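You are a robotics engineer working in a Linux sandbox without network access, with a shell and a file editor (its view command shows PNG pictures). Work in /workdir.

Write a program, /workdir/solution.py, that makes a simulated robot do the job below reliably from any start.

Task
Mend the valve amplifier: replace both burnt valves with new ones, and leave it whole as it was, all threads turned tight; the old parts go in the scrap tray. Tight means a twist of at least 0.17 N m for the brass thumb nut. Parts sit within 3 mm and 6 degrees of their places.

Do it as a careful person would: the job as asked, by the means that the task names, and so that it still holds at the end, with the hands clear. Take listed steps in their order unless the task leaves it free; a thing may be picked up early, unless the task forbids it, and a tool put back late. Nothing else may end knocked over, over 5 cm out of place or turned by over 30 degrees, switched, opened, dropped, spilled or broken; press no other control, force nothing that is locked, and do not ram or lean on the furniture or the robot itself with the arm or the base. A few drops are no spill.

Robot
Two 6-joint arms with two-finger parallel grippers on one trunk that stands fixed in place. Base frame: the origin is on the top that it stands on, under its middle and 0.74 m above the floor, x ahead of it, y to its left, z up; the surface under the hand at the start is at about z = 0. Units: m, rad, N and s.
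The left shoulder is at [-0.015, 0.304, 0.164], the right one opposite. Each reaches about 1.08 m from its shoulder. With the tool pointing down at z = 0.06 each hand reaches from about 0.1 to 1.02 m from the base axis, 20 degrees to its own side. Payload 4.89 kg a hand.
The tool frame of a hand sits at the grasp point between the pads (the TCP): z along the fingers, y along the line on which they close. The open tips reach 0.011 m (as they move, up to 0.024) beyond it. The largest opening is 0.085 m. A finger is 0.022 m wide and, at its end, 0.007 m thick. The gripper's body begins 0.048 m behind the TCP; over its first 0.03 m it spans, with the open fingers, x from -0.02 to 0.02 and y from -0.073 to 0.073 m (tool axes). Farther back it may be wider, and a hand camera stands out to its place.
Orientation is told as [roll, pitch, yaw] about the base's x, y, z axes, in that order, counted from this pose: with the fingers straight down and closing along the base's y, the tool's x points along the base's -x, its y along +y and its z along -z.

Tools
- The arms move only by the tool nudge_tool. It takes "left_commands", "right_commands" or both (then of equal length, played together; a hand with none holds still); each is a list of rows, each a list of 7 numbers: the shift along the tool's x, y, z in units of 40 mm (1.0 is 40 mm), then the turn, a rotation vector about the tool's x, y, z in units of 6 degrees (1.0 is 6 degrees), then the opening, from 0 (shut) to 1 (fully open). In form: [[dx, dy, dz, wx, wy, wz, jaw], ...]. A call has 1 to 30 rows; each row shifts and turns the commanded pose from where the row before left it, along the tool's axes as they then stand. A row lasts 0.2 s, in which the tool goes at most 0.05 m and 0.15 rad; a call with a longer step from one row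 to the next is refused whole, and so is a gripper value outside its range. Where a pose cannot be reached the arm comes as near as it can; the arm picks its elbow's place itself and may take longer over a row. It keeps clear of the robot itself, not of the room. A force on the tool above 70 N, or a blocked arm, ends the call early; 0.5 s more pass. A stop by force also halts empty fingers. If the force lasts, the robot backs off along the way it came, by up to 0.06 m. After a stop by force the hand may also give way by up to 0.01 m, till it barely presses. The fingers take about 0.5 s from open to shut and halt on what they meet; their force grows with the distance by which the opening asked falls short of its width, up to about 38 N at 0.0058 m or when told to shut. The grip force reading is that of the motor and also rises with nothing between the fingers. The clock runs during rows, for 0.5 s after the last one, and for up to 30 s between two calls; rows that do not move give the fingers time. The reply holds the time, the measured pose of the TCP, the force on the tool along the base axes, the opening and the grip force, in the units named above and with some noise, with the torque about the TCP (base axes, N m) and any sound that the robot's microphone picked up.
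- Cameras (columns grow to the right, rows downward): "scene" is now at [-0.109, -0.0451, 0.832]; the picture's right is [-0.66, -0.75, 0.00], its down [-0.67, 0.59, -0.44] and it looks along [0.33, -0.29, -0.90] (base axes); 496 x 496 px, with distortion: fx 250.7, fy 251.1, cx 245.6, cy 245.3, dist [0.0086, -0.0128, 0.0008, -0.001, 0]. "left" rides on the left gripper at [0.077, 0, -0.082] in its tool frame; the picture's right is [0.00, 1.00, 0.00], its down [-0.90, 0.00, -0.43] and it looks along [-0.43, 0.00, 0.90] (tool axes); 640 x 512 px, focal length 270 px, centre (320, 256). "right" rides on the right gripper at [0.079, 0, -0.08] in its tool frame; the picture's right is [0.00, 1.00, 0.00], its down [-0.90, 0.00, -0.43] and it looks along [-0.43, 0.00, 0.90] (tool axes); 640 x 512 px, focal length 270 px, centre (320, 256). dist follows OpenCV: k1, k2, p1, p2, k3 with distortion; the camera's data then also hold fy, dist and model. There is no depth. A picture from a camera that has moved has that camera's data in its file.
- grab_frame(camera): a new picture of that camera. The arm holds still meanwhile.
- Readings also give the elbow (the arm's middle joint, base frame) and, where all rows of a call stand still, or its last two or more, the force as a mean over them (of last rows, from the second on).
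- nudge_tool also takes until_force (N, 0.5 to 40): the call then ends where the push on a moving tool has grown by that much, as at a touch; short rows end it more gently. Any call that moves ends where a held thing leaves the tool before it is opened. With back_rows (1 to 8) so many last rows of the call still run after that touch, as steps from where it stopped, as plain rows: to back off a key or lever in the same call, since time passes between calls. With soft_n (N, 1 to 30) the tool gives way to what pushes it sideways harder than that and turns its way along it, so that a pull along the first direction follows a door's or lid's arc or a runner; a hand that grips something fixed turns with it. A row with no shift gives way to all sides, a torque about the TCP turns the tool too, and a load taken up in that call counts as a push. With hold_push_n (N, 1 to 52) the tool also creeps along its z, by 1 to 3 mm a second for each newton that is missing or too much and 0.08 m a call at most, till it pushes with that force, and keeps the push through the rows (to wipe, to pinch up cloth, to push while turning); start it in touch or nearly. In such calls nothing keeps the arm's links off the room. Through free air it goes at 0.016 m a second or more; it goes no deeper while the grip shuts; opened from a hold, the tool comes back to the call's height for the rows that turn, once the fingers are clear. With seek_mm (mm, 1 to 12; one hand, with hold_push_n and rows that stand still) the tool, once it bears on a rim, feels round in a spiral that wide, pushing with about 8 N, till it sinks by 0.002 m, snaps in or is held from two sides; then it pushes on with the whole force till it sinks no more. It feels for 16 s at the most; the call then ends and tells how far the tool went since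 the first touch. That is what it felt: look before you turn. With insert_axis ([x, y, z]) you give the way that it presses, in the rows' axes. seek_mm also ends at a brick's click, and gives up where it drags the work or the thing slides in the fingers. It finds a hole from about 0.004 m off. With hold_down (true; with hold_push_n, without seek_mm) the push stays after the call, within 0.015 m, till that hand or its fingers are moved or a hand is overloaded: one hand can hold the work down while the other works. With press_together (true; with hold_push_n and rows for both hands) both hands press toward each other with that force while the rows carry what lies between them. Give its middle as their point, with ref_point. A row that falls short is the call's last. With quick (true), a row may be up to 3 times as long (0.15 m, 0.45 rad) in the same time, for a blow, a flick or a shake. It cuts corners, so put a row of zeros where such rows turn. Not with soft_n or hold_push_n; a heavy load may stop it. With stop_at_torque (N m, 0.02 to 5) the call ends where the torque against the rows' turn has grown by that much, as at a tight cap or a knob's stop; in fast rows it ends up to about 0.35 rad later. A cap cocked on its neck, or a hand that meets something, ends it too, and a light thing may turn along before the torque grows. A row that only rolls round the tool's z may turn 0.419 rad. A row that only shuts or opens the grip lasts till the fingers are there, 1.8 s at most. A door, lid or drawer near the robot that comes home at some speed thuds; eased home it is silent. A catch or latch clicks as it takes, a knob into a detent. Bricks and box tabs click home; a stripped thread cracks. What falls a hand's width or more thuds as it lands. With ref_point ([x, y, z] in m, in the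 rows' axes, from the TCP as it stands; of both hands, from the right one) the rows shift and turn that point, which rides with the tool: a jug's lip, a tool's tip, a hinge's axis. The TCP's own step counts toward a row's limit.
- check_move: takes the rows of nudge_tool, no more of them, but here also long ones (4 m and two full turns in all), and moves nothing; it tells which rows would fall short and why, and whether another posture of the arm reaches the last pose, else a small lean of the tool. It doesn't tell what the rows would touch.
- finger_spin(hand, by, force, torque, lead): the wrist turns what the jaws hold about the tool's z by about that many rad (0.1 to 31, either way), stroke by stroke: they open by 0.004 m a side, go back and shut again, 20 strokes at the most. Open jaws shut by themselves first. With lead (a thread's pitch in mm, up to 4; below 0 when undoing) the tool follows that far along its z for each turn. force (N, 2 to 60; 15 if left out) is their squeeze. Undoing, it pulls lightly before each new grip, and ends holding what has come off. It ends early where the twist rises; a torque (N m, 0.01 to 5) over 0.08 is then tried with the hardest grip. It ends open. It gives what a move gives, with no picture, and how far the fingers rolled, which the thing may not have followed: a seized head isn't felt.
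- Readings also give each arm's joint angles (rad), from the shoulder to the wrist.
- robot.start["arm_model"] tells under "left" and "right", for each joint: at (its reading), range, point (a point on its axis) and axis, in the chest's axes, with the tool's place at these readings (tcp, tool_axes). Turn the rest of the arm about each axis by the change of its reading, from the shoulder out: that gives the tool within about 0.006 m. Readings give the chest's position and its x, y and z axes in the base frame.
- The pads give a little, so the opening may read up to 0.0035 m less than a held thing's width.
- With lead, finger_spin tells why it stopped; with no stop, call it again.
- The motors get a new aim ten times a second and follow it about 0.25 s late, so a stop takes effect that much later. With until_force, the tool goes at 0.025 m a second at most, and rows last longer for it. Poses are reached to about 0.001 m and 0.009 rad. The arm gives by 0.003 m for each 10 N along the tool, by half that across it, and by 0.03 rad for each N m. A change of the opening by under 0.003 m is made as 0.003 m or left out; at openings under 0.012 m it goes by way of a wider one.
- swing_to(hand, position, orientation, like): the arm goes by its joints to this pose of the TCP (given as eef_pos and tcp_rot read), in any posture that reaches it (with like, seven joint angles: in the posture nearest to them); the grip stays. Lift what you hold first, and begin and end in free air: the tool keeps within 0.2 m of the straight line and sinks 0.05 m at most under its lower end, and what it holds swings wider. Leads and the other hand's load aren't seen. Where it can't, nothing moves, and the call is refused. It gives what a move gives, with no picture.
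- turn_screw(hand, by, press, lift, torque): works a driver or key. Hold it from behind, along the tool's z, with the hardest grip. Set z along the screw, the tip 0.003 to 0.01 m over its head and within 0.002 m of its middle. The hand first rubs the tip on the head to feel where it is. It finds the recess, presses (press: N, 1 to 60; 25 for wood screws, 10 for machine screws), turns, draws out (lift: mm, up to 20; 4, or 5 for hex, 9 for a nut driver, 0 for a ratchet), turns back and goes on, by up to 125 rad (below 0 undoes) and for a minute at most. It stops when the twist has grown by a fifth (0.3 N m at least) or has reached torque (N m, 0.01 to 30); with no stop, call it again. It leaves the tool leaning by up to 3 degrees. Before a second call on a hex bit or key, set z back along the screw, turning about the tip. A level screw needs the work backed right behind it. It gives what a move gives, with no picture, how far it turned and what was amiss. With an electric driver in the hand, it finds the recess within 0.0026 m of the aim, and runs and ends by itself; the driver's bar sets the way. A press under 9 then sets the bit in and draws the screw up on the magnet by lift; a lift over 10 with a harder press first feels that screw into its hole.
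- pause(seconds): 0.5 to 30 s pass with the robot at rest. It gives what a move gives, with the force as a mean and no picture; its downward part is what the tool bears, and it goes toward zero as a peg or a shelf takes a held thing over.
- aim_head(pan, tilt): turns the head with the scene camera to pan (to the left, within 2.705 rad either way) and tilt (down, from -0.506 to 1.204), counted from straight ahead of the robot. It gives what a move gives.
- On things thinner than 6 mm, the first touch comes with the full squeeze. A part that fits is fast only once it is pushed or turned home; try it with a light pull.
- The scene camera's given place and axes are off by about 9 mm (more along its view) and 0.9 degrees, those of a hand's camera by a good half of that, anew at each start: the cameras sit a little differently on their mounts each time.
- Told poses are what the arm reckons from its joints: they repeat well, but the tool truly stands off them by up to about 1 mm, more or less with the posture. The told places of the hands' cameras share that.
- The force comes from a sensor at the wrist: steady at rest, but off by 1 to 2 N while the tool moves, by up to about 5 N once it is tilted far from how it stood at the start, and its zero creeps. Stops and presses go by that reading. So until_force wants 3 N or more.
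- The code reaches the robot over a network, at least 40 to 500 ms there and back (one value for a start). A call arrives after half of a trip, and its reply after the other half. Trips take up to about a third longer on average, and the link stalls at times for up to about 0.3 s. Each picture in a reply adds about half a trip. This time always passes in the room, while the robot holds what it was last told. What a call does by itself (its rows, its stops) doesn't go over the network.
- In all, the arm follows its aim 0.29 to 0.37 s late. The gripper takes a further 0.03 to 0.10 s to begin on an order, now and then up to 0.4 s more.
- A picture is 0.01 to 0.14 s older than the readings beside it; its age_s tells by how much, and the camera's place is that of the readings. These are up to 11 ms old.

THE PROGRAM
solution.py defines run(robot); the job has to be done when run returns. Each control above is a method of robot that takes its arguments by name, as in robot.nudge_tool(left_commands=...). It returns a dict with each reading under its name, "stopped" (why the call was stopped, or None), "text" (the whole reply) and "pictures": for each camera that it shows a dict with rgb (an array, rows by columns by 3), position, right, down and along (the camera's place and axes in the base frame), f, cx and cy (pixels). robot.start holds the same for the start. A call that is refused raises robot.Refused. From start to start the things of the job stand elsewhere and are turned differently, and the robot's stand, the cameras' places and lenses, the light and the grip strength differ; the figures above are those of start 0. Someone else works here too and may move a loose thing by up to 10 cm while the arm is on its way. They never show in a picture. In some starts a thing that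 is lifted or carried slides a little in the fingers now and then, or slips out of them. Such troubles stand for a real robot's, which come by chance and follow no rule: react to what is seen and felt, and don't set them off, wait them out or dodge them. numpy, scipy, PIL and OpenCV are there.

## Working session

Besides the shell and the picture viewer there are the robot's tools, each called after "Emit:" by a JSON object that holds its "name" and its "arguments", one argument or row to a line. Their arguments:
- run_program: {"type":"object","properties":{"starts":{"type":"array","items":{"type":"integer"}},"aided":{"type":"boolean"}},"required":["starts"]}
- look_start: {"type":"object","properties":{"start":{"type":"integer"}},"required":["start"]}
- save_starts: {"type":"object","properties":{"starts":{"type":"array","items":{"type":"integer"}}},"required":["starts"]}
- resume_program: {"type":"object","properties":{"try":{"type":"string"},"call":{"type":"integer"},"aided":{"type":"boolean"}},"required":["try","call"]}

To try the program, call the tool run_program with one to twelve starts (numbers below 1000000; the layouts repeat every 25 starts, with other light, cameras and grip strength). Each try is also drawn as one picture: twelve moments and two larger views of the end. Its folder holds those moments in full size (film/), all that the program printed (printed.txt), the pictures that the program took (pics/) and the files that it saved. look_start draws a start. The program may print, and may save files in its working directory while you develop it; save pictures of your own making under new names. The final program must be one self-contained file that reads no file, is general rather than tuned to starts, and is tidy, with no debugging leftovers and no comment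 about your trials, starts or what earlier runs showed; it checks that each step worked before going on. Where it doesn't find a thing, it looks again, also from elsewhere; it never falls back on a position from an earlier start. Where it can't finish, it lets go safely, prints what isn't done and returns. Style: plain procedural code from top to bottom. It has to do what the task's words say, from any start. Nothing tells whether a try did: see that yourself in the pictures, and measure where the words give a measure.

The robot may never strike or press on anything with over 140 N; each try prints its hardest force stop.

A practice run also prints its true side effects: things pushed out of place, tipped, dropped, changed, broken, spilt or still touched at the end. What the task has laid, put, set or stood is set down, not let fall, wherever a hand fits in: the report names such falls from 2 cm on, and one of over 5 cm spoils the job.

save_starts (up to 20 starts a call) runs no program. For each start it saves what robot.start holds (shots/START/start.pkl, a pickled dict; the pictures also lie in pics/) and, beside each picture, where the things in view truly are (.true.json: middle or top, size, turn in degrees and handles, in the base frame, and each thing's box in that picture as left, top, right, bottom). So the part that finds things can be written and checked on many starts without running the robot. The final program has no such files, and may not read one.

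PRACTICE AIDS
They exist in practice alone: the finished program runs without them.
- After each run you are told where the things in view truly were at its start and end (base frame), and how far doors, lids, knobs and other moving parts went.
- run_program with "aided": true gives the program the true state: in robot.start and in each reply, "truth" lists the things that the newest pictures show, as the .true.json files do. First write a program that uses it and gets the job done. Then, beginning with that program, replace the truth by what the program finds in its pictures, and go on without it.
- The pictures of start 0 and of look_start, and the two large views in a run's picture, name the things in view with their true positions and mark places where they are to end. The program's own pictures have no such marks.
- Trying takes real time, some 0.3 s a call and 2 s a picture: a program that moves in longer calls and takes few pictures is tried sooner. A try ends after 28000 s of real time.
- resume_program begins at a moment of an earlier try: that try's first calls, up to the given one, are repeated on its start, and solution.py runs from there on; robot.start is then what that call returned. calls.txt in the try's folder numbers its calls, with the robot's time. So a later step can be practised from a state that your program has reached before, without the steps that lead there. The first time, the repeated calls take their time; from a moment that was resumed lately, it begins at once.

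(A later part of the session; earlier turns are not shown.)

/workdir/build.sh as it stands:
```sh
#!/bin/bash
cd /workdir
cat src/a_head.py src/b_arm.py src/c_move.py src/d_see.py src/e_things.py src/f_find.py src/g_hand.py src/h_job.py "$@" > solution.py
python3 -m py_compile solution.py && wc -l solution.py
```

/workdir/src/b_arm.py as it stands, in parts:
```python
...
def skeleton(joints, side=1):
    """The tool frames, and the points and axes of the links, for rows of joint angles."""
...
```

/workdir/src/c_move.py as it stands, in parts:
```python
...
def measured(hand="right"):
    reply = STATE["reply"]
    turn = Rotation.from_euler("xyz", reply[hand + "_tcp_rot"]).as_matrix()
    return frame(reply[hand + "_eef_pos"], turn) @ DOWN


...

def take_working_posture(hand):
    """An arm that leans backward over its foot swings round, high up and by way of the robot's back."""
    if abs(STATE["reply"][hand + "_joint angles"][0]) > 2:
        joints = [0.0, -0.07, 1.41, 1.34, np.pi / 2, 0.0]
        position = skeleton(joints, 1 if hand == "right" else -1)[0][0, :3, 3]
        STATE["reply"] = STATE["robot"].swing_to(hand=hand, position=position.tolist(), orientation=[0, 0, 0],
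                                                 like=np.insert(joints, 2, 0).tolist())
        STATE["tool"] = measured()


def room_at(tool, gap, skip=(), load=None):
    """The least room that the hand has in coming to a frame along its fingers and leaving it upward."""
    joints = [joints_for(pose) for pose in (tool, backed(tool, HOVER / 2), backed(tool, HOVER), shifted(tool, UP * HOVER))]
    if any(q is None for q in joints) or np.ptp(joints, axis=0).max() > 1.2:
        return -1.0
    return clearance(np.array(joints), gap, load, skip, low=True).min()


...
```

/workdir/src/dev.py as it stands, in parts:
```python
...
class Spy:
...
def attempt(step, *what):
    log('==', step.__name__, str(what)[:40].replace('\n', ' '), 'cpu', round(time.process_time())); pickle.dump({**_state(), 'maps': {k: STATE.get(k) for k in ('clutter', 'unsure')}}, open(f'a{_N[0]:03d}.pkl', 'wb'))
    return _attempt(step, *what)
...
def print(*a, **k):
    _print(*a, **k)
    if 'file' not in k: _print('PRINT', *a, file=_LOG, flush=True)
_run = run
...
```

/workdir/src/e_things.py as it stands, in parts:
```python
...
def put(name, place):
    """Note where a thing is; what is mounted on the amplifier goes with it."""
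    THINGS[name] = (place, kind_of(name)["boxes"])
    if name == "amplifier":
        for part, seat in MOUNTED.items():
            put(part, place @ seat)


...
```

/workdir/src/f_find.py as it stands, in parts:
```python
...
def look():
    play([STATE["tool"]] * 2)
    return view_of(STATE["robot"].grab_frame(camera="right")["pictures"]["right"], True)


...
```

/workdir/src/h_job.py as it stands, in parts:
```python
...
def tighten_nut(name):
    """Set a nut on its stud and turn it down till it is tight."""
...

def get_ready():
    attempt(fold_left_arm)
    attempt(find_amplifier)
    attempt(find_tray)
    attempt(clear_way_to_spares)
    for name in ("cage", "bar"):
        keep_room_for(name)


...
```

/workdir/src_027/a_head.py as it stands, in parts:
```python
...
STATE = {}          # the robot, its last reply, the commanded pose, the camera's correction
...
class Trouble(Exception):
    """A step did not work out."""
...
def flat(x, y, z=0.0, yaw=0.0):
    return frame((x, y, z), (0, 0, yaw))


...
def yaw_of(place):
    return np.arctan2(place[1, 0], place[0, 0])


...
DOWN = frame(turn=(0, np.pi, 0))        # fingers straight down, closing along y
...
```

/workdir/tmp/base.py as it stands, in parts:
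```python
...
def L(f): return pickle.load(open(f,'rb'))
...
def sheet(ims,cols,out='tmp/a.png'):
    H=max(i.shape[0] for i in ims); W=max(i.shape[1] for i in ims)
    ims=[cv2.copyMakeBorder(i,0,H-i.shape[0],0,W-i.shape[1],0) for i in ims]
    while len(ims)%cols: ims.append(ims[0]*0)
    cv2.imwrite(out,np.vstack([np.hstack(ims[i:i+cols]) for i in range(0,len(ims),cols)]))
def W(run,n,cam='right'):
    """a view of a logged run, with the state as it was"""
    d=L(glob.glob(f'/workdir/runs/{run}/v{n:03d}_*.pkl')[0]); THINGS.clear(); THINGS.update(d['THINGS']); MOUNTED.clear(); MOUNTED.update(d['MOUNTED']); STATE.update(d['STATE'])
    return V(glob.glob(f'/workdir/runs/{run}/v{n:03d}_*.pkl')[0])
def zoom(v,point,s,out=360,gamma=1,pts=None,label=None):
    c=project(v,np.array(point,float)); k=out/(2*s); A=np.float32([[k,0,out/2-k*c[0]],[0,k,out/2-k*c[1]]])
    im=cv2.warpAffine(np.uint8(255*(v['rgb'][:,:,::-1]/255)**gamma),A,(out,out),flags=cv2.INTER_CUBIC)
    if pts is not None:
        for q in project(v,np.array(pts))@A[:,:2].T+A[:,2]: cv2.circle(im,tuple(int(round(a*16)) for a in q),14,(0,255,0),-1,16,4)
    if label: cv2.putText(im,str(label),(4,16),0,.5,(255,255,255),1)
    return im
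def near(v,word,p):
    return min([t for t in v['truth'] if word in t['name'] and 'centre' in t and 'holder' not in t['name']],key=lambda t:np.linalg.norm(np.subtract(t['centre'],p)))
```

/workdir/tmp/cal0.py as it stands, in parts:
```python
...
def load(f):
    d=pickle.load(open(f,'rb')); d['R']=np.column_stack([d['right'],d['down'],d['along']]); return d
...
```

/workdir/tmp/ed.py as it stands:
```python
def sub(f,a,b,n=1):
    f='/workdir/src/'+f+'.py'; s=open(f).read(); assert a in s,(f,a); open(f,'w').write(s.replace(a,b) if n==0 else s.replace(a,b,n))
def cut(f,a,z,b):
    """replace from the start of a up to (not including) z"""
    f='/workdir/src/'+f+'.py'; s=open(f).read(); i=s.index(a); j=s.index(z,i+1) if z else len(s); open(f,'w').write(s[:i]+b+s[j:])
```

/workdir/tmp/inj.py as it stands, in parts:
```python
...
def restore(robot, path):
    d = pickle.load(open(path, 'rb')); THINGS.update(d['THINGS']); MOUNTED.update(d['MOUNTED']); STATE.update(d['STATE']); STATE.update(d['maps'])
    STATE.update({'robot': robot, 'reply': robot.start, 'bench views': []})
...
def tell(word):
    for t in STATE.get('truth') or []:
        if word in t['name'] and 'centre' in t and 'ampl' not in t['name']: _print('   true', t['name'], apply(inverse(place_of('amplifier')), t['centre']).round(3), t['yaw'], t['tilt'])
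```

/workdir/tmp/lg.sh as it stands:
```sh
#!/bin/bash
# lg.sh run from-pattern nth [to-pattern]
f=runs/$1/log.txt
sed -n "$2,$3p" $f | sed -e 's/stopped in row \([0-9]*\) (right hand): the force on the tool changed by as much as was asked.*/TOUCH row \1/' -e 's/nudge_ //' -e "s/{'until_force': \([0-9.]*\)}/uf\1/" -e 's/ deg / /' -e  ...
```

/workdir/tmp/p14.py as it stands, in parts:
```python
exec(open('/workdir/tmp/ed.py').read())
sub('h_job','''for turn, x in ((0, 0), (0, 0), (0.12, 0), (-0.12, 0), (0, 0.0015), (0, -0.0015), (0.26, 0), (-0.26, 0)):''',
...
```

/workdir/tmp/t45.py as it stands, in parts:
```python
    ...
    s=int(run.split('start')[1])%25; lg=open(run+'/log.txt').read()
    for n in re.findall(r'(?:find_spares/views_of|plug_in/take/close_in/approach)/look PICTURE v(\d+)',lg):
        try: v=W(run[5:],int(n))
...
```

```bash
cd /workdir && cat > tmp/p15.py <<'E'
exec(open('/workdir/tmp/ed.py').read())
sub('h_job','''def get_ready():
    attempt(fold_left_arm)
''','''def get_ready():
    for hand in ("left", "right"):
        attempt(take_working_posture, hand)
    attempt(fold_left_arm)
''')
E
python3 tmp/p15.py && cat > tmp/r2.py <<'E'
def run(robot):
    global open_amplifier
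    def open_amplifier():
        raise Trouble('enough')
    _run(Spy(robot))
E
./build.sh src/dev.py tmp/r2.py; python3 - <<'E'
import pickle,glob
for f in sorted(glob.glob('/workdir/shots/*/start.pkl')):
    s=pickle.load(open(f,'rb')); print(f.split('/')[-2], [round(x,2) for x in s['left_joint angles']], [round(x,2) for x in s['right_joint angles']])
E
```

```text
2037 solution.py
0 [0.57, 0.46, 0.0, 0.96, 1.43, 1.57, 0.57] [-0.05, -0.69, 0.0, 1.81, 1.13, 1.57, -0.04]
1 [0.58, 0.23, 0.0, 1.14, 1.37, 1.57, 0.58] [-1.54, 0.04, 0.0, 1.43, 1.47, 1.57, -1.54]
10 [0.6, 0.26, 0.0, 1.1, 1.36, 1.57, 0.6] [0.01, -0.07, 0.0, 1.41, 1.35, 1.57, 0.01]
100 [0.52, 0.4, 0.0, 1.07, 1.47, 1.57, 0.52] [-0.2, -0.8, 0.0, 1.88, 1.09, 1.57, -0.2]
101 [0.6, 0.26, 0.0, 1.16, 1.41, 1.57, 0.6] [-1.54, 0.03, 0.0, 1.44, 1.47, 1.57, -1.54]
102 [0.56, 0.24, 0.0, 1.04, 1.28, 1.57, 0.56] [-1.54, 0.02, 0.0, 1.44, 1.46, 1.57, -1.54]
103 [0.55, 0.44, 0.0, 0.98, 1.42, 1.57, 0.55] [-0.19, -0.53, 0.0, 1.74, 1.22, 1.57, -0.19]
104 [0.77, 0.23, 0.0, 1.11, 1.33, 1.57, 0.77] [0.01, -0.07, 0.0, 1.41, 1.35, 1.57, 0.01]
105 [0.66, 0.36, 0.0, 0.9, 1.25, 1.57, 0.66] [-1.54, 0.03, 0.0, 1.38, 1.42, 1.57, -1.54]
106 [0.54, 0.42, 0.0, 1.03, 1.45, 1.57, 0.54] [0.01, -0.07, 0.0, 1.41, 1.35, 1.57, 0.01]
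107 [0.56, 0.23, 0.0, 1.1, 1.33, 1.57, 0.56] [-0.11, -0.78, 0.0, 1.98, 1.2, 1.57, -0.1]
108 [0.5, 0.36, 0.0, 1.11, 1.48, 1.57, 0.5] [0.01, -0.07, 0.0, 1.41, 1.35, 1.57, 0.01]
109 [0.61, 0.28, 0.0, 1.07, 1.35, 1.57, 0.61] [0.25, -0.31, 0.0, 2.02, 1.71, 1.57, 0.25]
11 [0.66, 0.34, 0.0, 0.99, 1.34, 1.57, 0.66] [-0.16, -0.8, 0.0, 1.94, 1.15, 1.57, -0.16]
110 [0.76, 0.2, 0.0, 1.21, 1.41, 1.57, 0.76] [-0.07, -0.74, 0.0, 1.96, 1.22, 1.57, -0.07]
111 [0.68, 0.34, 0.0, 1.12, 1.47, 1.57, 0.68] [-0.3, -0.78, 0.0, 1.71, 0.93, 1.57, -0.3]
112 [0.64, 0.3, 0.0, 1.05, 1.35, 1.57, 0.64] [-0.64, -0.46, 0.0, 1.9, 1.43, 1.57, -0.64]
113 [0.77, 0.24, 0.0, 1.01, 1.26, 1.57, 0.77] [-0.04, -0.72, 0.0, 1.96, 1.23, 1.57, -0.04]
114 [0.72, 0.15, 0.0, 1.32, 1.47, 1.57, 0.72] [-1.54, -0.25, 0.0, 1.58, 1.33, 1.57, -1.54]
115 [0.77, 0.2, 0.0, 1.27, 1.47, 1.57, 0.76] [-0.15, -0.72, 0.0, 1.73, 1.01, 1.57, -0.15]
116 [0.74, 0.17, 0.0, 1.29, 1.46, 1.57, 0.74] [-1.26, 0.1, 0.0, 1.36, 1.46, 1.57, -1.26]
117 [0.63, 0.32, 0.0, 0.99, 1.3, 1.57, 0.63] [-0.32, -0.28, 0.0, 1.74, 1.46, 1.57, -0.32]
118 [0.61, 0.52, 0.0, 0.89, 1.41, 1.57, 0.61] [-0.33, -0.66, 0.0, 1.96, 1.29, 1.57, -0.32]
119 [0.56, 0.22, 0.0, 1.12, 1.35, 1.57, 0.57] [-0.39, -0.47, 0.0, 1.87, 1.4, 1.57, -0.39]
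12 [0.61, 0.3, 0.0, 0.97, 1.26, 1.57, 0.61] [-0.63, -0.28, 0.0, 1.52, 1.25, 1.57, -0.64]
13 [0.62, 0.27, 0.0, 1.16, 1.43, 1.57, 0.62] [-0.18, -0.72, 0.0, 1.7, 0.98, 1.57, -0.18]
14 [0.63, 0.29, 0.0, 1.06, 1.36, 1.57, 0.63] [-1.54, 0.02, 0.0, 1.51, 1.54, 1.57, -1.54]
15 [0.59, 0.24, 0.0, 1.15, 1.39, 1.57, 0.59] [-0.37, -0.44, 0.0, 1.78, 1.34, 1.57, -0.37]
16 [0.68, 0.35, 0.0, 1.04, 1.4, 1.57, 0.68] [-0.45, -0.47, 0.0, 1.71, 1.25, 1.57, -0.45]
17 [0.52, 0.18, 0.0, 1.11, 1.3, 1.57, 0.52] [-0.43, -0.07, 0.0, 1.39, 1.31, 1.57, -0.43]
18 [0.61, 0.52, 0.0, 0.85, 1.37, 1.57, 0.61] [-0.4, -0.47, 0.0, 1.89, 1.41, 1.57, -0.4]
19 [0.56, 0.45, 0.0, 0.97, 1.42, 1.57, 0.56] [-0.33, -0.65, 0.0, 1.92, 1.27, 1.57, -0.33]
2 [0.65, 0.34, 0.0, 0.95, 1.29, 1.57, 0.65] [-1.54, -0.23, 0.0, 1.52, 1.29, 1.57, -1.54]
20 [0.76, 0.2, 0.0, 1.16, 1.36, 1.57, 0.76] [-0.5, -0.67, 0.0, 1.71, 1.04, 1.57, -0.5]
21 [0.63, 0.29, 0.0, 1.13, 1.42, 1.57, 0.63] [-0.09, -0.72, 0.0, 1.85, 1.12, 1.57, -0.09]
22 [0.66, 0.35, 0.0, 0.91, 1.26, 1.57, 0.66] [-0.75, -0.4, 0.0, 1.85, 1.45, 1.57, -0.75]
23 [0.58, 0.23, 0.0, 1.22, 1.45, 1.57, 0.58] [-1.24, 0.0, 0.0, 1.55, 1.55, 1.57, -1.24]
24 [0.6, 0.25, 0.0, 1.16, 1.42, 1.57, 0.6] [0.01, -0.07, 0.0, 1.41, 1.35, 1.57, 0.01]
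3 [0.64, 0.32, 0.0, 1.02, 1.34, 1.57, 0.64] [-0.11, -0.75, 0.0, 1.9, 1.15, 1.57, -0.11]
4 [0.64, 0.32, 0.0, 1.01, 1.33, 1.57, 0.64] [-0.21, -0.53, 0.0, 1.72, 1.19, 1.57, -0.21]
5 [0.75, 0.23, 0.0, 1.02, 1.25, 1.57, 0.75] [-1.26, 0.11, 0.0, 1.39, 1.49, 1.57, -1.26]
6 [0.61, 0.28, 0.0, 1.04, 1.33, 1.57, 0.61] [0.01, -0.07, 0.0, 1.41, 1.35, 1.57, 0.01]
7 [0.76, 0.2, 0.0, 1.18, 1.39, 1.57, 0.76] [-0.1, -0.7, 0.0, 1.78, 1.08, 1.57, -0.1]
8 [0.64, 0.32, 0.0, 1.03, 1.34, 1.57, 0.64] [0.01, -0.07, 0.0, 1.41, 1.35, 1.57, 0.01]
9 [0.75, 0.21, 0.0, 1.14, 1.34, 1.57, 0.76] [0.25, -0.31, 0.0, 2.02, 1.71, 1.57, 0.25]
```

Emit:
{"name": "run_program", "arguments": {
  "starts": [35],
  "aided": true
}}

```text
start 35: the program ran to its end; ended at 1 s after 6 calls; force stops 0; side effects: none; picture: runs/032_start35/film.png
truly, at the start (base frame, m): valve amplifier middle [0.235, -0.207, 0.086], turned -97.0 degrees; valve cage middle [0.208, -0.204, 0.117], turned -97.0 degrees; valve middle [0.343, -0.397, 0.015], turned 168.0 degrees; valve middle [0.426, -0.303, 0.015], turned 30.0 degrees; brass thumb nut middle [0.217, -0.126, 0.165], turned -97.0 degrees; brass thumb nut middle [0.198, -0.281, 0.165], turned -97.0 degrees; scrap tray top [0.388, 0.057, 0.004], turned -54.0 degrees; amplifier leaflet middle [0.585, -0.175, 0.233], turned -90.0 degrees; scrap tray middle [0.388, 0.057, 0.016], turned -54.0 degrees
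truly, at the end (base frame, m): valve amplifier middle [0.235, -0.207, 0.086], turned -97.0 degrees; valve cage middle [0.208, -0.204, 0.117], turned -97.0 degrees; valve middle [0.343, -0.397, 0.015], turned 168.0 degrees; valve middle [0.426, -0.303, 0.015], turned 30.0 degrees; brass thumb nut middle [0.217, -0.126, 0.165], turned -97.0 degrees; brass thumb nut middle [0.198, -0.281, 0.165], turned -97.0 degrees; scrap tray top [0.388, 0.057, 0.004], turned -54.0 degrees; amplifier leaflet middle [0.585, -0.175, 0.233], turned -90.0 degrees; scrap tray middle [0.388, 0.057, 0.016], turned -54.0 degrees
take_working_posture: it found no way there; nothing moved
take_working_posture: it found no way there; nothing moved
take_working_posture: it found no way there; nothing moved
take_working_posture: it found no way there; nothing moved
take_working_posture: it found no way there; nothing moved
take_working_posture: it found no way there; nothing moved
Stopped: take_working_posture failed again and again. Not done: get ready, open amplifier, swap valves, close amplifier, slide amplifier back, draw hand back
```

```bash
cd /workdir && python3 - <<'E'
exec(open('tmp/base.py').read())
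s=L('shots/0/start.pkl')
for j in s['arm_model']['right'] if isinstance(s['arm_model']['right'],list) else s['arm_model']['right'].items(): print(j)
a=np.array([2.916,-0.848,0.319,-0.529,1.569,2.918]); b=np.array([0.2,-0.07,1.41,1.34,np.pi/2,0.2])
for q in np.linspace(a,b,9):
    t,base,el,wr,c,_,_=skeleton(q); print(q.round(2),t[0,:3,3].round(3),el[0].round(2), np.degrees(yaw_of(t[0]@DOWN)).round())
E
```

```text
('at', [-0.04695, -0.68696, 0.0, 1.8113, 1.13202, 1.57097, -0.04625])
('range', [[-2.96706, 2.96706], [-1.65806, 1.95477], [0.0, 0.0], [0.03491, 2.86234], [-1.15192, 4.76475], [-2.96706, 2.96706], [-3.05433, 3.05433]])
('point', [[0.06, -0.42, 0.0], [0.0665, -0.2822, 0.0], [0.0665, -0.2822, 0.0], [-0.2089, -0.4004, 0.3286], [0.1443, -0.417, 0.4979], [0.1502, -0.2901, 0.4979], [0.2509, -0.2948, 0.3987]])
('axis', [[0.0, 0.0, 1.0], [0.0469, 0.9989, 0.0], [0.0, 0.0, 0.0], [0.0469, 0.9989, 0.0], [-0.0469, -0.9989, 0.0], [-0.9989, 0.0469, -0.0077], [0.0077, -0.0005, -1.0]])
('slides', [False, False, False, False, False, False, False])
('tcp', [0.252, -0.2949, 0.2566])
('tool_axes', [[-1.0, 0.0008, -0.0077], [0.0008, 1.0, -0.0005], [0.0077, -0.0005, -1.0]])
[ 2.92 -0.85  0.32 -0.53  1.57  2.92] [ 0.436 -0.644  0.542] [ 0.37 -0.49  0.45] -0.0
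[ 2.58 -0.75  0.46 -0.3   1.57  2.58] [ 0.245 -0.696  0.608] [ 0.3  -0.58  0.47] -0.0
[ 2.24 -0.65  0.59 -0.06  1.57  2.24] [ 0.067 -0.647  0.651] [ 0.22 -0.62  0.5 ] -0.0
[ 1.9  -0.56  0.73  0.17  1.57  1.9 ] [-0.049 -0.517  0.669] [ 0.13 -0.63  0.52] -0.0
[ 1.56 -0.46  0.86  0.41  1.57  1.56] [-0.073 -0.352  0.663] [ 0.06 -0.61  0.55] -0.0
[ 1.22 -0.36  1.    0.64  1.57  1.22] [-0.003 -0.202  0.634] [ 0.01 -0.56  0.56] -0.0
[ 0.88 -0.26  1.14  0.87  1.57  0.88] [ 0.141 -0.112  0.584] [-0.01 -0.51  0.57] -0.0
[ 0.54 -0.17  1.27  1.11  1.57  0.54] [ 0.317 -0.11   0.517] [-0.   -0.46  0.58] -0.0
[ 0.2  -0.07  1.41  1.34  1.57  0.2 ] [ 0.476 -0.199  0.436] [ 0.03 -0.43  0.59] -0.0
```

```bash
cd /workdir && cat > tmp/p16.py <<'E'
exec(open('/workdir/tmp/ed.py').read())
cut('c_move','def take_working_posture','def room_at','''def take_working_posture(hand):
    """An arm that leans backward over its foot stands up, turns round and leans forward."""
    heading = STATE["reply"][hand + "_joint angles"][0]
    if abs(heading) > 2:
        turning = [(angle, 0.9) for angle in np.linspace(heading, np.clip(heading, -1.55, 0.1), 3)]
        for angle, elbow in turning + [(turning[-1][0], 1.7)]:
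            joints = [angle, -0.45, elbow, elbow - 0.45, np.pi / 2, angle]
            position = skeleton(joints, 1 if hand == "right" else -1)[0][0, :3, 3]
            STATE["reply"] = STATE["robot"].swing_to(hand=hand, position=position.tolist(), orientation=[0, 0, 0],
                                                     like=np.insert(joints, 2, 0).tolist())
        STATE["tool"] = measured()


''')
E
python3 tmp/p16.py; ./build.sh src/dev.py tmp/r2.py
```

```text
2040 solution.py
```

Emit:
{"name": "run_program", "arguments": {
  "starts": [35],
  "aided": true
}}

```text
start 35: the program ran to its end; ended at 106 s after 62 calls; force stops 0; side effects: none; picture: runs/033_start35/film.png
truly, at the start (base frame, m): valve amplifier middle [0.235, -0.207, 0.086], turned -97.0 degrees; valve cage middle [0.208, -0.204, 0.117], turned -97.0 degrees; valve middle [0.343, -0.397, 0.015], turned 168.0 degrees; valve middle [0.426, -0.303, 0.015], turned 30.0 degrees; brass thumb nut middle [0.217, -0.126, 0.165], turned -97.0 degrees; brass thumb nut middle [0.198, -0.281, 0.165], turned -97.0 degrees; scrap tray top [0.388, 0.057, 0.004], turned -54.0 degrees; amplifier leaflet middle [0.585, -0.175, 0.233], turned -90.0 degrees; scrap tray middle [0.388, 0.057, 0.016], turned -54.0 degrees
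truly, at the end (base frame, m): valve amplifier middle [0.235, -0.207, 0.086], turned -97.0 degrees; valve cage middle [0.208, -0.204, 0.117], turned -97.0 degrees; valve middle [0.343, -0.397, 0.015], turned 168.0 degrees; valve middle [0.426, -0.303, 0.015], turned 30.0 degrees; brass thumb nut middle [0.217, -0.126, 0.165], turned -97.0 degrees; brass thumb nut middle [0.198, -0.281, 0.165], turned -97.0 degrees; scrap tray top [0.388, 0.057, 0.004], turned -54.0 degrees; valve holder middle [0.252, -0.405, 0.011], turned -76.0 degrees; white mini plug middle [0.321, -0.545, 0.006], turned 90.0 degrees; white mini plug middle [0.321, -0.585, 0.006], turned 90.0 degrees; white synth lead middle [0.439, -0.565, 0.002]; blue mini plug middle [0.321, -0.625, 0.006], turned 90.0 degrees; amplifier leaflet middle [0.585, -0.175, 0.233], turned -90.0 degrees; blue mini plug middle [0.321, -0.665, 0.006], turned 90.0 degrees; blue synth lead middle [0.439, -0.645, 0.002]; green mini plug middle [0.321, -0.705, 0.006], turned 90.0 degrees
Stopped: enough. Not done: open amplifier, swap valves, close amplifier, slide amplifier back, draw hand back
```

```bash
cd /workdir && tmp/lg.sh 033_start35 1 30 200; cat tmp/t54.py; ls runs
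```

```text
== take_working_posture ('left',) cpu 0
== take_working_posture ('right',) cpu 0
1 take_working_posture swing_ 0 {'hand': 'right', 'position': [-0.05344967191334595, -0.5314469954278565, 0.657665282622137], 'orientation': [0, 0, 0], 'like': [2.916, -0.45, 0.0, 0.9, 0.45, 1.5707963
2 take_working_posture swing_ 0 {'hand': 'right', 'position': [-0.06836115166690798, -0.32611349623142005, 0.657665282622137], 'orientation': [0, 0, 0], 'like': [1.508, -0.45, 0.0, 0.9, 0.45, 1.570796
3 take_working_posture swing_ 0 {'hand': 'right', 'position': [0.1318405855967568, -0.2781190953360616, 0.657665282622137], 'orientation': [0, 0, 0], 'like': [0.1, -0.45, 0.0, 0.9, 0.45, 1.57079632679
4 take_working_posture swing_ 0 {'hand': 'right', 'position': [0.3323294288901665, -0.25800311298742606, 0.428296384558833], 'orientation': [0, 0, 0], 'like': [0.1, -0.45, 0.0, 1.7, 1.25, 1.5707963267
== fold_left_arm () cpu 0
5 fold_left_arm/place_left_arm/swing_left 18 t=14.0 l p=[0.2069, 0.1565, 0.6998] rpy=[0.0, -0.001, 0.0] F=[0.4, -0.6, -0.6] gap=0.0851 
== find_amplifier () cpu 0
7 find_amplifier/views_around/travel 2 t=15.5 r p=[0.3447, -0.2575, 0.4597] rpy=[0.002, -0.002, -0.002] F=[0.3, 0.4, -0.1] gap=0.0851 
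9 find_amplifier/views_around/look PICTURE v001
11 find_amplifier/calibrate/travel 4 t=19.6 r p=[0.2652, -0.2098, 0.44] rpy=[0.0, -0.002, -0.002] F=[0.4, -0.1, -0.1] gap=0.0851 
13 find_amplifier/calibrate/look PICTURE v002
15 find_amplifier/calibrate/travel 13 t=24.8 r p=[0.2652, -0.2097, 0.4397] rpy=[0.002, -0.002, 1.402] F=[0.2, 0.1, 0.5] gap=0.0851 
17 find_amplifier/calibrate/look PICTURE v003
19 find_amplifier/calibrate/travel 25 t=32.4 r p=[0.2651, -0.2099, 0.4398] rpy=[0.0, 0.0, -1.4] F=[0.0, -0.2, 0.1] gap=0.0851 
21 find_amplifier/calibrate/look PICTURE v004
 fit find_amplifier/calibrate share 0.96 n 714 [ 0.8 -7.7 0. ] [0. 0. 0.8] at [ 0.2074 -0.2025 0. ] -97.3
23 find_amplifier/calibrate/travel 12 t=37.5 r p=[0.2821, -0.2131, 0.2499] rpy=[0.0, -0.005, -0.138] F=[-0.1, 0.2, 0.4] gap=0.0851 
25 find_amplifier/calibrate/look PICTURE v005
27 find_amplifier/calibrate/travel 14 t=42.9 r p=[0.2393, -0.1561, 0.2805] rpy=[0.004, 0.003, 1.431] F=[0.0, 0.1, 0.0] gap=0.0851 
29 find_amplifier/calibrate/look PICTURE v006
31 find_amplifier/calibrate/travel 28 t=51.1 r p=[0.2253, -0.255, 0.2803] rpy=[-0.002, 0.005, -1.71] F=[-0.2, 0.3, 0.6] gap=0.0851 
exec(open('/workdir/tmp/base.py').read())
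import re
for r,word in (('029_start27','nut'),('028_start32','valve'),('024_start1','valve'),('018_start0','bar'),('028_start36','nut')):
    log=open(f'/workdir/runs/{r}/log.txt').read(); i=log.index('left the tool') if 'left the tool' in log else log.index('did not close')
    ns=[int(re.findall(r'PICTURE v(\d+)',log[:i])[-1])]+[int(n) for n in re.findall(r'PICTURE v(\d+)',log[i:])][:3]
    for n in ns:
        d=L(f'/workdir/runs/{r}/v{n:03d}_right.pkl'); p=np.array(d['read']['right_eef_pos'])
        print(r,n,[(t['name'],t['centre'],t['yaw'],t['tilt']) for t in d['truth'] or [] if word in t['name'] and 'centre' in t and np.linalg.norm((t['centre']-p)[:2])<.08 and 'ampl' not in t['name']])
003_start6
004_start17
005_start17
006_start17
007_start17
008_start17
009_start17
010_start0
010_start1
010_start2
011_start1
012_start0
012_start1
013_start1
013_start2
013_start3
013_start4
013_start5
013_start6
014_start10
014_start11
014_start12
014_start13
014_start14
014_start15
014_start7
014_start8
014_start9
015_start16
015_start17
015_start18
015_start19
015_start20
015_start21
015_start22
015_start23
015_start24
016_start0
017_start1
017_start14
017_start6
017_start9
018_start0
018_start1
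018_start14
018_start15
018_start3
018_start6
018_start8
018_start9
019_start9
020_start9
021_start14
022_start14
023_start9
024_start1
024_start6
024_start8
024_start9
025_start1
026_start9
027_start25
027_start26
027_start32
027_start34
027_start36
027_start38
027_start42
027_start45
028_start25
028_start32
028_start34
028_start36
028_start38
028_start42
029_start27
029_start28
029_start29
029_start30
029_start35
029_start38
031_start29
032_start35
033_start35
```

```bash
cd /workdir && python3 tmp/t54.py; grep -l "left the tool" runs/*/log.txt; for r in $(grep -l "left the tool" runs/*/log.txt); do echo $r; grep -B2 -m1 "left the tool" $r | cut -c1-330; done
```

```text
029_start27 49 [('brass thumb nut', [0.37, -0.492, 0.007], 91.0, 0)]
029_start27 50 [('brass thumb nut', [0.363, -0.505, 0.007], 101.0, 0)]
029_start27 51 [('brass thumb nut', [0.363, -0.505, 0.007], 101.0, 0)]
029_start27 52 [('brass thumb nut', [0.158, -0.61, 0.202], 22.0, 0)]
028_start32 35 [('valve', [0.188, -0.408, 0.015], 1.0, 93)]
028_start32 36 [('valve', [0.334, -0.325, 0.017], 14.0, 94)]
028_start32 37 [('valve', [0.33, -0.324, 0.015], 41.0, 92)]
028_start32 38 [('valve', [0.33, -0.324, 0.015], 41.0, 92)]
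024_start1 33 [('valve', [0.303, -0.885, 0.015], 90.0, 93), ('valve holder', [0.296, -0.83, 0.011], -90.0, 0)]
024_start1 34 [('valve', [0.321, -0.928, 0.015], -73.0, 93), ('valve holder', [0.298, -0.831, 0.011], -87.0, 0)]
024_start1 35 [('valve', [0.321, -0.928, 0.015], -73.0, 93)]
024_start1 36 [('valve', [0.321, -0.927, 0.015], -73.0, 93)]
018_start0 74 [('valve retainer bar', [0.27, -0.252, 0.148], -74.0, 0)]
028_start36 63 [('brass thumb nut', [0.418, -0.146, 0.007], 1.0, 0)]
028_start36 64 [('brass thumb nut', [0.477, -0.116, 0.007], -8.0, 0)]
028_start36 65 [('brass thumb nut', [0.477, -0.116, 0.007], -8.0, 0)]
028_start36 66 []
runs/018_start0/log.txt
runs/024_start1/log.txt
runs/028_start32/log.txt
runs/029_start27/log.txt
runs/029_start29/log.txt
runs/029_start30/log.txt
runs/018_start0/log.txt
305 set_aside/take/set_jaws nudge_ 1  t=1020.0 r p=[0.2728, -0.2523, 0.1694] rpy=[-0.024, 0.0, -1.285] F=[-8.0, -2.0, 2.9] gap=0.0204  
306 set_aside/take/rise/slide nudge_ 7  t=1022.1 r p=[0.2729, -0.2522, 0.1875] rpy=[-0.026, 0.005, -1.29] F=[-6.6, -2.3, -3.5] gap=0.02  
307 set_aside/take/rise/slide nudge_ 3  t=1023.7 r p=[0.2746, -0.2519, 0.2193] rpy=[-0.017, 0.004, -1.283] F=[-0.3, 0.4, -0.3] gap=0.0 stopped in row 3 (right hand): the held thing left the tool; the commanded pose is now the measured one 
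runs/024_start1/log.txt
200 plug_in/take/set_jaws nudge_ 1  t=815.4 r p=[0.3059, -0.8903, 0.036] rpy=[0.221, 0.005, 0.74] F=[-3.3, 1.4, 9.9] gap=0.0276  
201 plug_in/take/rise/slide nudge_ 7  t=817.7 r p=[0.306, -0.8898, 0.0519] rpy=[0.218, 0.004, 0.74] F=[-0.6, -0.8, -1.4] gap=0.0276  
202 plug_in/take/rise/slide nudge_ 4  t=819.3 r p=[0.3062, -0.8893, 0.0922] rpy=[0.216, 0.004, 0.74] F=[-0.8, 0.1, -1.0] gap=0.0 stopped in row 4 (right hand): the held thing left the tool; the commanded pose is now the measured one 
runs/028_start32/log.txt
238 plug_in/fetch/take/rise/slide nudge_ 4  t=783.9 r p=[0.1958, -0.3799, 0.0938] rpy=[0.257, 0.533, 1.159] F=[3.3, 1.1, -0.5] gap=0.0348  
240 plug_in/fetch/set_aside/carry/travel nudge_ 12  t=787.6 r p=[0.3607, -0.3614, 0.0736] rpy=[0.003, 0.552, -0.26] F=[2.4, 0.2, 0.9] gap=0.0348  
241 plug_in/fetch/set_aside/look nudge_ 2  t=788.8 r p=[0.3604, -0.3614, 0.0737] rpy=[0.002, 0.552, -0.258] F=[2.5, 0.1, 1.2] gap=0.0 stopped in row 2 (right hand): the held thing left the tool; the commanded pose is now the measured one 
runs/029_start27/log.txt
358 tighten_nut/fetch/take/set_jaws nudge_ 1  t=1091.3 r p=[0.3698, -0.4917, 0.027] rpy=[-0.002, -0.002, -0.529] F=[0.4, 0.2, -0.3] gap=0.0247  
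359 tighten_nut/fetch/take/rise/slide nudge_ 7  t=1093.6 r p=[0.3696, -0.4915, 0.0473] rpy=[-0.002, -0.002, -0.529] F=[0.4, -0.1, -1.2] gap=0.0247  
360 tighten_nut/fetch/take/rise/slide nudge_ 3  t=1095.1 r p=[0.3696, -0.492, 0.077] rpy=[-0.002, -0.003, -0.529] F=[0.2, 0.0, -1.1] gap=0.0 stopped in row 3 (right hand): the held thing left the tool; the commanded pose is now the measured one 
runs/029_start29/log.txt
339 refit/fetch/take/close_in/reach_in/slide nudge_ 13 {'until_force': 6} t=1113.1 r p=[0.3904, -0.0446, 0.1305] rpy=[0.0, -0.003, 1.576] F=[0.1, 0.2, 0.8] gap=0.0281  
340 refit/fetch/take/set_jaws nudge_ 1  t=1114.6 r p=[0.3902, -0.0447, 0.1307] rpy=[-0.002, -0.003, 1.574] F=[-0.3, -0.1, 1.2] gap=0.012  
341 refit/fetch/take/rise/slide nudge_ 7  t=1116.9 r p=[0.39, -0.0449, 0.1508] rpy=[0.0, -0.005, 1.576] F=[0.6, 0.3, 0.0] gap=0.0 stopped in row 7 (right hand): the held thing left the tool; the commanded pose is now the measured one 
runs/029_start30/log.txt
86 undo_nut/unscrew/spin finger 0 {'hand': 'right', 'by': -31.0, 'lead': -1.0} t=498.5 r p=[0.2868, -0.6893, 0.1962] rpy=[-0.005, 0.002, 1.401] F=[0.8, 0.5, -1.0] gap=0.0249 it has come off its thread and is still held {'fingers rolled': -9.425, 'strokes': 4}
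87 undo_nut/unscrew/rise/slide nudge_ 6  t=500.4 r p=[0.2868, -0.6888, 0.2269] rpy=[-0.005, 0.004, 1.401] F=[0.9, 0.7, -1.0] gap=0.0249  
89 undo_nut/set_aside/carry/travel nudge_ 30  t=504.5 r p=[0.3254, -0.5754, 0.1881] rpy=[-0.007, -0.003, -0.098] F=[0.3, -0.3, -0.6] gap=0.0 stopped in row 14 (right hand): the held thing left the tool; the commanded pose is now the measured one 
```

```bash
cd /workdir && grep -E "PICTURE|^==" runs/029_start29/log.txt | sed -n '18,200p' | cut -c1-90 | awk '{printf "%s | ", $0} END {print ""}' | sed 's/PICTURE //g; s/close_in\/approach/ci/g; s/ cpu [0-9]*//g'; tmp/lg.sh 029_start30 150 175 200 | grep -n "" | sed -n 1,6p; grep -n "PICTURE\|RECOVER" runs/029_start30/log.txt | sed -n '16,24p' | cut -c1-100
```

```text
== undo_nut ('nut 0',) | 58 undo_nut/unscrew/ci/look v014 | 69 undo_nut/set_aside/look v015 | == undo_nut ('nut 1',) | 77 undo_nut/unscrew/ci/look v016 | 88 undo_nut/set_aside/look v017 | == set_aside ('cage', 0.13) | 96 set_aside/take/ci/look v018 | 106 set_aside/look v019 | == set_aside ('bar', 0.05) | 114 set_aside/take/ci/look v020 | 124 set_aside/look v021 | == find_missing_spares () | == burnt_valves () | 132 burnt_valves/views_of/look v022 | == scrap ('valve 0',) | 136 scrap/take/ci/look v023 | 145 scrap/approach/look v024 | 152 scrap/look v025 | == scrap ('valve 2',) | 156 scrap/take/ci/look v026 | 165 scrap/approach/look v027 | 172 scrap/look v028 | == plug_in ('spare 0', 'valve 0') | 176 plug_in/fetch/take/ci/look v029 | 183 plug_in/fetch/take/ci/look v030 | 190 plug_in/fetch/take/ci/look v031 | 199 plug_in/fetch/set_aside/look v032 | 207 plug_in/fetch/take/ci/look v033 | 220 plug_in/hand_over/look v034 | 231 plug_in/take_back/see_pins/look v035 | 237 plug_in/take_back/look v036 | 246 plug_in/push_home/line_up/approach/look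 v037 | == plug_in ('spare 1', 'valve 2') | 258 plug_in/fetch/take/ci/look v038 | 271 plug_in/hand_over/look v039 | 285 plug_in/take_back/see_pins/look v040 | 291 plug_in/take_back/look v041 | 300 plug_in/push_home/line_up/approach/look v042 | == fold_left_arm () | == refit ('bar', 0.06, 0.029) | 313 refit/fetch/take/ci/look v043 | 323 refit/seat_on/line_up/approach/look v044 | 328 refit/seat_on/look v045 | == refit ('cage', 0.13, 0.0165) | 337 refit/fetch/take/ci/look v046 | == RECOVER | 346 recover/recover/find_fallen/views_around_thing/views_of/look v047 | 350 refit/fetch/take/ci/look v048 | 360 refit/seat_on/line_up/approach/look v049 | 364 refit/seat_on/look v050 | == tighten_nut ('nut 0',) | 372 tighten_nut/fetch/take/ci/look v051 | 381 tighten_nut/seat_on/line_up/approach/look v052 | 385 tighten_nut/seat_on/look v053 | == tighten_nut ('nut 1',) | 402 tighten_nut/fetch/take/ci/look v054 | 411 tighten_nut/seat_on/line_up/approach/look v055 | 419 tighten_nut/seat_on/look v056 | 
1:98 recover/recover/find_fallen/views_around_thing/views_of/look PICTURE v019
2: matches amplifier [(0.63, [0.225, -0.64]), (0.39, [0.258, -0.606])]
3: fit recover/recover/find_fallen/locate/measure share 0.96 n 114 [-0. 0.2 0. ] [0. 0. 0.] at [ 0.2354 -0.6302 0. ] -48.8
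4: fit recover/recover/find_fallen/locate/measure share 0.54 n 109 [-0.3 3.4 0. ] [0. 0. 4.8] at [ 0.2275 -0.6373 0. ] -48.8
5: fit recover/recover/find_fallen/locate/measure share 0.13 n 104 [ 0.7 -3. 0. ] [0. 0. 1.8] at [ 0.2605 -0.6035 0. ] 128.4
6: fit recover/recover/find_fallen/measure share 0.00 n 104 [0. 0. 0.] [0. 0. 0.] at [ 0.2867 -0.6889 0.159 ] -48.8
101:73 undo_nut/set_aside/look PICTURE v016
110:81 undo_nut/unscrew/close_in/approach/look PICTURE v017
123:== RECOVER
127:94 recover/recover/find_fallen/views_around_thing/views_of/look PICTURE v018
151:98 recover/recover/find_fallen/views_around_thing/views_of/look PICTURE v019
171:102 recover/recover/find_fallen/views_around_thing/views_of/look PICTURE v020
195:107 recover/recover/find_fallen/views_around_thing/views_of/look PICTURE v021
216:112 recover/recover/find_fallen/views_around_thing/views_of/look PICTURE v022
240:116 recover/recover/find_fallen/views_around_thing/views_of/look PICTURE v023
```

```bash
cd /workdir && python3 - <<'E'
exec(open('tmp/base.py').read())
d=L('runs/029_start30/v018_right.pkl'); print([t for t in d['truth'] if 'nut' in t['name']]); print(d['STATE'].keys(), d['MOUNTED'].keys())
E
cat > tmp/r3.py <<'E'
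def run(robot):
    restore(Spy(robot), '/workdir/runs/029_start30/s094.pkl')
    look(); t=max([t for t in STATE['truth'] if 'nut' in t['name']], key=lambda t: t['centre'][2])
    put('nut 1', flat(*t['centre'][:2], t['centre'][2]-0.0065)); STATE['fallen']=None
    try: tighten_nut('nut 1')
    except Trouble as e: print(e)
    look(); tell('nut')
E
./build.sh src/dev.py tmp/inj.py tmp/r3.py
```

```text
[{'name': 'brass thumb nut', 'centre': [0.35, -0.513, 0.007], 'size': [0.025, 0.025, 0.013], 'yaw': -73.0, 'tilt': 0, 'foot_top_z': [0.0, 0.013]}, {'name': 'brass thumb nut', 'centre': [0.3, -0.563, 0.102], 'size': [0.025, 0.025, 0.013], 'yaw': 25.0, 'tilt': 180, 'foot_top_z': [0.095, 0.108]}]
dict_keys(['gap', 'fix', 'held', 'left holds', 'fallen', 'turned', 'way home', 'vacated', 'blocked', 'scrap', 'tool', 'truth', 'taken from', 'handy']) dict_keys(['cage', 'bar', 'valve 0', 'valve 1', 'valve 2'])
2066 solution.py
```

Emit:
{"name": "resume_program", "arguments": {
  "try": "029_start30",
  "call": 94,
  "aided": true
}}

```text
start 30: the program ran to its end; ended at 1057 s after 66 calls; force stops 0; side effects: none; picture: runs/034_start30/film.png
truly, at the start (base frame, m): valve amplifier middle [0.256, -0.613, 0.086], turned -48.0 degrees; valve cage middle [0.236, -0.631, 0.117], turned -48.0 degrees; valve middle [0.405, -0.847, 0.015], turned 169.0 degrees; valve middle [0.236, -0.631, 0.099], turned -48.0 degrees; valve middle [0.278, -0.916, 0.015], turned -116.0 degrees; brass thumb nut middle [0.184, -0.573, 0.165], turned -48.0 degrees; brass thumb nut middle [0.287, -0.69, 0.165], turned -48.0 degrees; burnt valve middle [0.206, -0.598, 0.099], turned -48.0 degrees; burnt valve middle [0.265, -0.664, 0.099], turned -48.0 degrees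; scrap tray top [0.281, -0.325, 0.004], turned -83.0 degrees; amplifier leaflet middle [0.585, -0.575, 0.233], turned -90.0 degrees; scrap tray middle [0.281, -0.325, 0.016], turned -83.0 degrees; tape machine leaflet middle [0.648, 0.16, 0.218], turned -90.0 degrees; tape machine knob middle [0.421, -0.215, 0.009], turned -90.0 degrees; reel platter middle [0.361, -0.185, 0.006], turned -90.0 degrees
truly, at the end (base frame, m): valve amplifier middle [0.256, -0.613, 0.086], turned -49.0 degrees; valve cage middle [0.236, -0.631, 0.117], turned -49.0 degrees; valve middle [0.405, -0.847, 0.015], turned 169.0 degrees; valve middle [0.278, -0.916, 0.015], turned -116.0 degrees; brass thumb nut middle [0.35, -0.513, 0.007], turned -73.0 degrees; brass thumb nut middle [0.287, -0.689, 0.166], turned -146.0 degrees; scrap tray top [0.281, -0.325, 0.004], turned -83.0 degrees; valve holder middle [0.296, -0.83, 0.011], turned -90.0 degrees; amplifier leaflet middle [0.585, -0.575, 0.233], turned -90.0 degrees; white mini plug middle [0.321, -0.945, 0.006], turned 90.0 degrees; scrap tray middle [0.281, -0.325, 0.016], turned -83.0 degrees
the nut 1 did not get tight ()
   true brass thumb nut [-0.013  0.164  0.007] -73.0 0
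   true brass thumb nut [0.077 0.    0.166] -146.0 180
```

```bash
cd /workdir && tmp/lg.sh 034_start30 1 200 240 | grep -v "matches\| fit " | cut -c1-250 | sed -n '8,40p'
```

```text
10 tighten_nut/fetch/take/rise/slide 7 t=521.0 r p=[0.2999, -0.5621, 0.1428] rpy=[-0.004, -0.002, -1.054] F=[0.4, -0.3, -1.2] gap=0.0249 
11 tighten_nut/fetch/take/rise/slide 3 t=522.3 r p=[0.2997, -0.5619, 0.1729] rpy=[-0.004, -0.003, -1.054] F=[-0.1, -0.4, -1.2] gap=0.0249 
13 tighten_nut/seat_on/line_up/approach/bring_over/carry/travel 5 t=524.1 r p=[0.2877, -0.69, 0.2245] rpy=[0.003, 0.007, -1.368] F=[1.2, -0.1, -0.9] gap=0.0249 
15 tighten_nut/seat_on/line_up/approach/look PICTURE v003
16 tighten_nut/seat_on/settle/slide 1 uf6 t=526.8 r p=[0.2875, -0.6908, 0.2231] rpy=[-0.002, -0.005, -1.377] F=[0.3, -0.4, -1.2] gap=0.0249 
17 tighten_nut/seat_on/rise/slide 5 uf8 t=528.5 r p=[0.2877, -0.6907, 0.2016] rpy=[-0.002, -0.005, -1.377] F=[0.4, -0.1, -0.4] gap=0.0249 
19 tighten_nut/seat_on/look PICTURE v004
20 tighten_nut/seat_on/settle/slide 1 uf6 t=530.8 r p=[0.2881, -0.6932, 0.1982] rpy=[0.004, 0.007, -1.368] F=[0.6, -0.6, 0.0] gap=0.0249 
21 tighten_nut/seat_on/settle/slide 1 uf6 t=531.7 r p=[0.2884, -0.6917, 0.1992] rpy=[-0.002, -0.005, -1.368] F=[0.7, -0.4, -0.6] gap=0.0249 
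22 tighten_nut/seat_on/settle/slide 1 uf6 t=532.6 r p=[0.2881, -0.6931, 0.199] rpy=[-0.005, 0.003, -1.377] F=[-0.1, -0.6, -0.7] gap=0.0249 
23 tighten_nut/seat_on/settle/slide 1 uf6 t=533.5 r p=[0.2881, -0.6932, 0.1988] rpy=[0.007, -0.002, -1.368] F=[0.5, -0.7, -0.8] gap=0.0249 
24 tighten_nut/seat_on/settle/slide 1 uf6 t=534.4 r p=[0.2885, -0.6918, 0.1997] rpy=[-0.002, -0.006, -1.368] F=[0.5, -0.5, -0.7] gap=0.0249 
25 tighten_nut/seat_on/lower/rise/slide 30 uf4 t=535.8 r p=[0.2883, -0.6918, 0.1979] rpy=[-0.002, -0.006, -1.368] F=[0.3, -0.6, 0.5] gap=0.0249 TOUCH row 4
26 tighten_nut/seat_on 2 {'hold_push_n': 8, 'seek_mm': 4} t=541.3 r p=[0.287, -0.6889, 0.186] rpy=[-0.011, -0.007, -1.366] F=[0.8, 0.2, -0.1] gap=0.0249 stopped in row 2 (right hand): it sank and bears again, or is held from two sides; the 
27 tighten_nut/spin finger 0 {'hand': 'right', 'by': 31.0, 'lead': 1.0, 'torque': 0.25} t=603.5 r p=[0.2864, -0.6887, 0.1865] rpy=[0.019, -0.009, 2.461] F=[0.7, -0.2, -1.0] gap=0.0376 {'fingers rolled': 18.151, 'strokes': 7}
28 tighten_nut/set_jaws 1 t=604.4 r p=[0.2864, -0.6887, 0.1865] rpy=[0.019, -0.009, 2.461] F=[0.6, 0.0, -0.8] gap=0.0416 
29 tighten_nut/settle/slide 1 uf6 t=605.2 r p=[0.288, -0.6894, 0.1892] rpy=[0.002, -0.005, 2.461] F=[0.4, -0.2, -0.9] gap=0.0416 
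30 tighten_nut/spin finger 0 {'hand': 'right', 'by': 31.0, 'lead': 1.0, 'torque': 0.25} t=666.5 r p=[0.2866, -0.6893, 0.1884] rpy=[-0.002, -0.014, 2.466] F=[0.2, -0.6, 0.2] gap=0.0372 {'fingers rolled': 15.708, 'strokes': 6}
31 tighten_nut/set_jaws 1 t=668.0 r p=[0.2866, -0.6893, 0.1884] rpy=[-0.002, -0.014, 2.466] F=[0.4, -0.6, 0.1] gap=0.0411 
32 tighten_nut/settle/slide 1 uf6 t=668.9 r p=[0.2874, -0.6888, 0.1863] rpy=[-0.005, 0.005, 2.466] F=[0.1, -0.5, 0.3] gap=0.0411 
33 tighten_nut/settle/slide 1 uf6 t=669.7 r p=[0.2873, -0.6901, 0.1873] rpy=[0.0, -0.005, 2.466] F=[0.3, 0.0, -0.3] gap=0.0411 
34 tighten_nut/spin finger 0 {'hand': 'right', 'by': 31.0, 'lead': 1.0, 'torque': 0.25} t=730.1 r p=[0.2872, -0.6894, 0.1869] rpy=[-0.01, -0.005, 2.459] F=[0.2, -0.5, -0.2] gap=0.0372 {'fingers rolled': 15.708, 'strokes': 6}
35 tighten_nut/set_jaws 1 t=731.0 r p=[0.2872, -0.6894, 0.1869] rpy=[-0.01, -0.005, 2.459] F=[0.1, -0.3, -0.3] gap=0.0411 
36 tighten_nut/settle/slide 1 uf6 t=731.9 r p=[0.2877, -0.6903, 0.1858] rpy=[-0.002, -0.007, 2.459] F=[-0.5, -0.1, -0.4] gap=0.0411 
37 tighten_nut/settle/slide 1 uf6 t=732.7 r p=[0.2872, -0.6893, 0.1857] rpy=[0.002, 0.001, 2.459] F=[-0.1, -0.6, -0.1] gap=0.0411 
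38 tighten_nut/spin finger 0 {'hand': 'right', 'by': 31.0, 'lead': 1.0, 'torque': 0.25} t=793.1 r p=[0.2868, -0.6887, 0.1855] rpy=[0.011, 0.0, 2.454] F=[0.6, -0.1, -0.4] gap=0.0372 {'fingers rolled': 15.708, 'strokes': 6}
39 tighten_nut/set_jaws 1 t=794.6 r p=[0.2868, -0.6888, 0.1855] rpy=[0.009, -0.009, 2.454] F=[0.7, 0.1, -0.3] gap=0.0411 
40 tighten_nut/settle/slide 1 uf6 t=795.5 r p=[0.2873, -0.6895, 0.1857] rpy=[0.002, 0.002, 2.454] F=[0.9, -0.5, -0.1] gap=0.0411 
41 tighten_nut/spin finger 0 {'hand': 'right', 'by': 31.0, 'lead': 1.0, 'torque': 0.25} t=855.8 r p=[0.2875, -0.6886, 0.1848] rpy=[0.007, -0.01, 2.442] F=[-0.2, -0.2, -0.3] gap=0.0361 {'fingers rolled': 15.708, 'strokes': 6}
42 tighten_nut/set_jaws 1 t=856.9 r p=[0.2875, -0.6886, 0.1848] rpy=[0.007, -0.01, 2.442] F=[0.0, -0.2, -0.3] gap=0.0411 
43 tighten_nut/settle/slide 1 uf6 t=857.7 r p=[0.2881, -0.6894, 0.1856] rpy=[0.0, 0.0, 2.441] F=[-0.1, 0.1, -0.9] gap=0.0411 
44 tighten_nut/settle/slide 1 uf6 t=858.6 r p=[0.2872, -0.6902, 0.1855] rpy=[0.0, 0.0, 2.441] F=[-0.1, 0.0, -0.4] gap=0.0411 
45 tighten_nut/settle/slide 1 uf6 t=859.5 r p=[0.2866, -0.6893, 0.1865] rpy=[0.0, 0.0, 2.441] F=[-0.2, -0.1, -0.3] gap=0.0411 
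```

```bash
cd /workdir && python3 - <<'E'
exec(open('tmp/base.py').read())
ims=[]
for r,n in (('034_start30',1),('034_start30',2),('034_start30',3),('034_start30',5),('029_start29',14),('029_start29',51),('029_start29',52),('029_start29',54)):
    v=W(r,n); p=v['tool'][:3,3]; t=near(v,'nut',p-[0,0,.03]); ims.append(zoom(v,t['centre'],42,300,.8,label=f"{n} tilt {t['tilt']}"))
sheet(ims,4)
E
```

```text
(no output)
```

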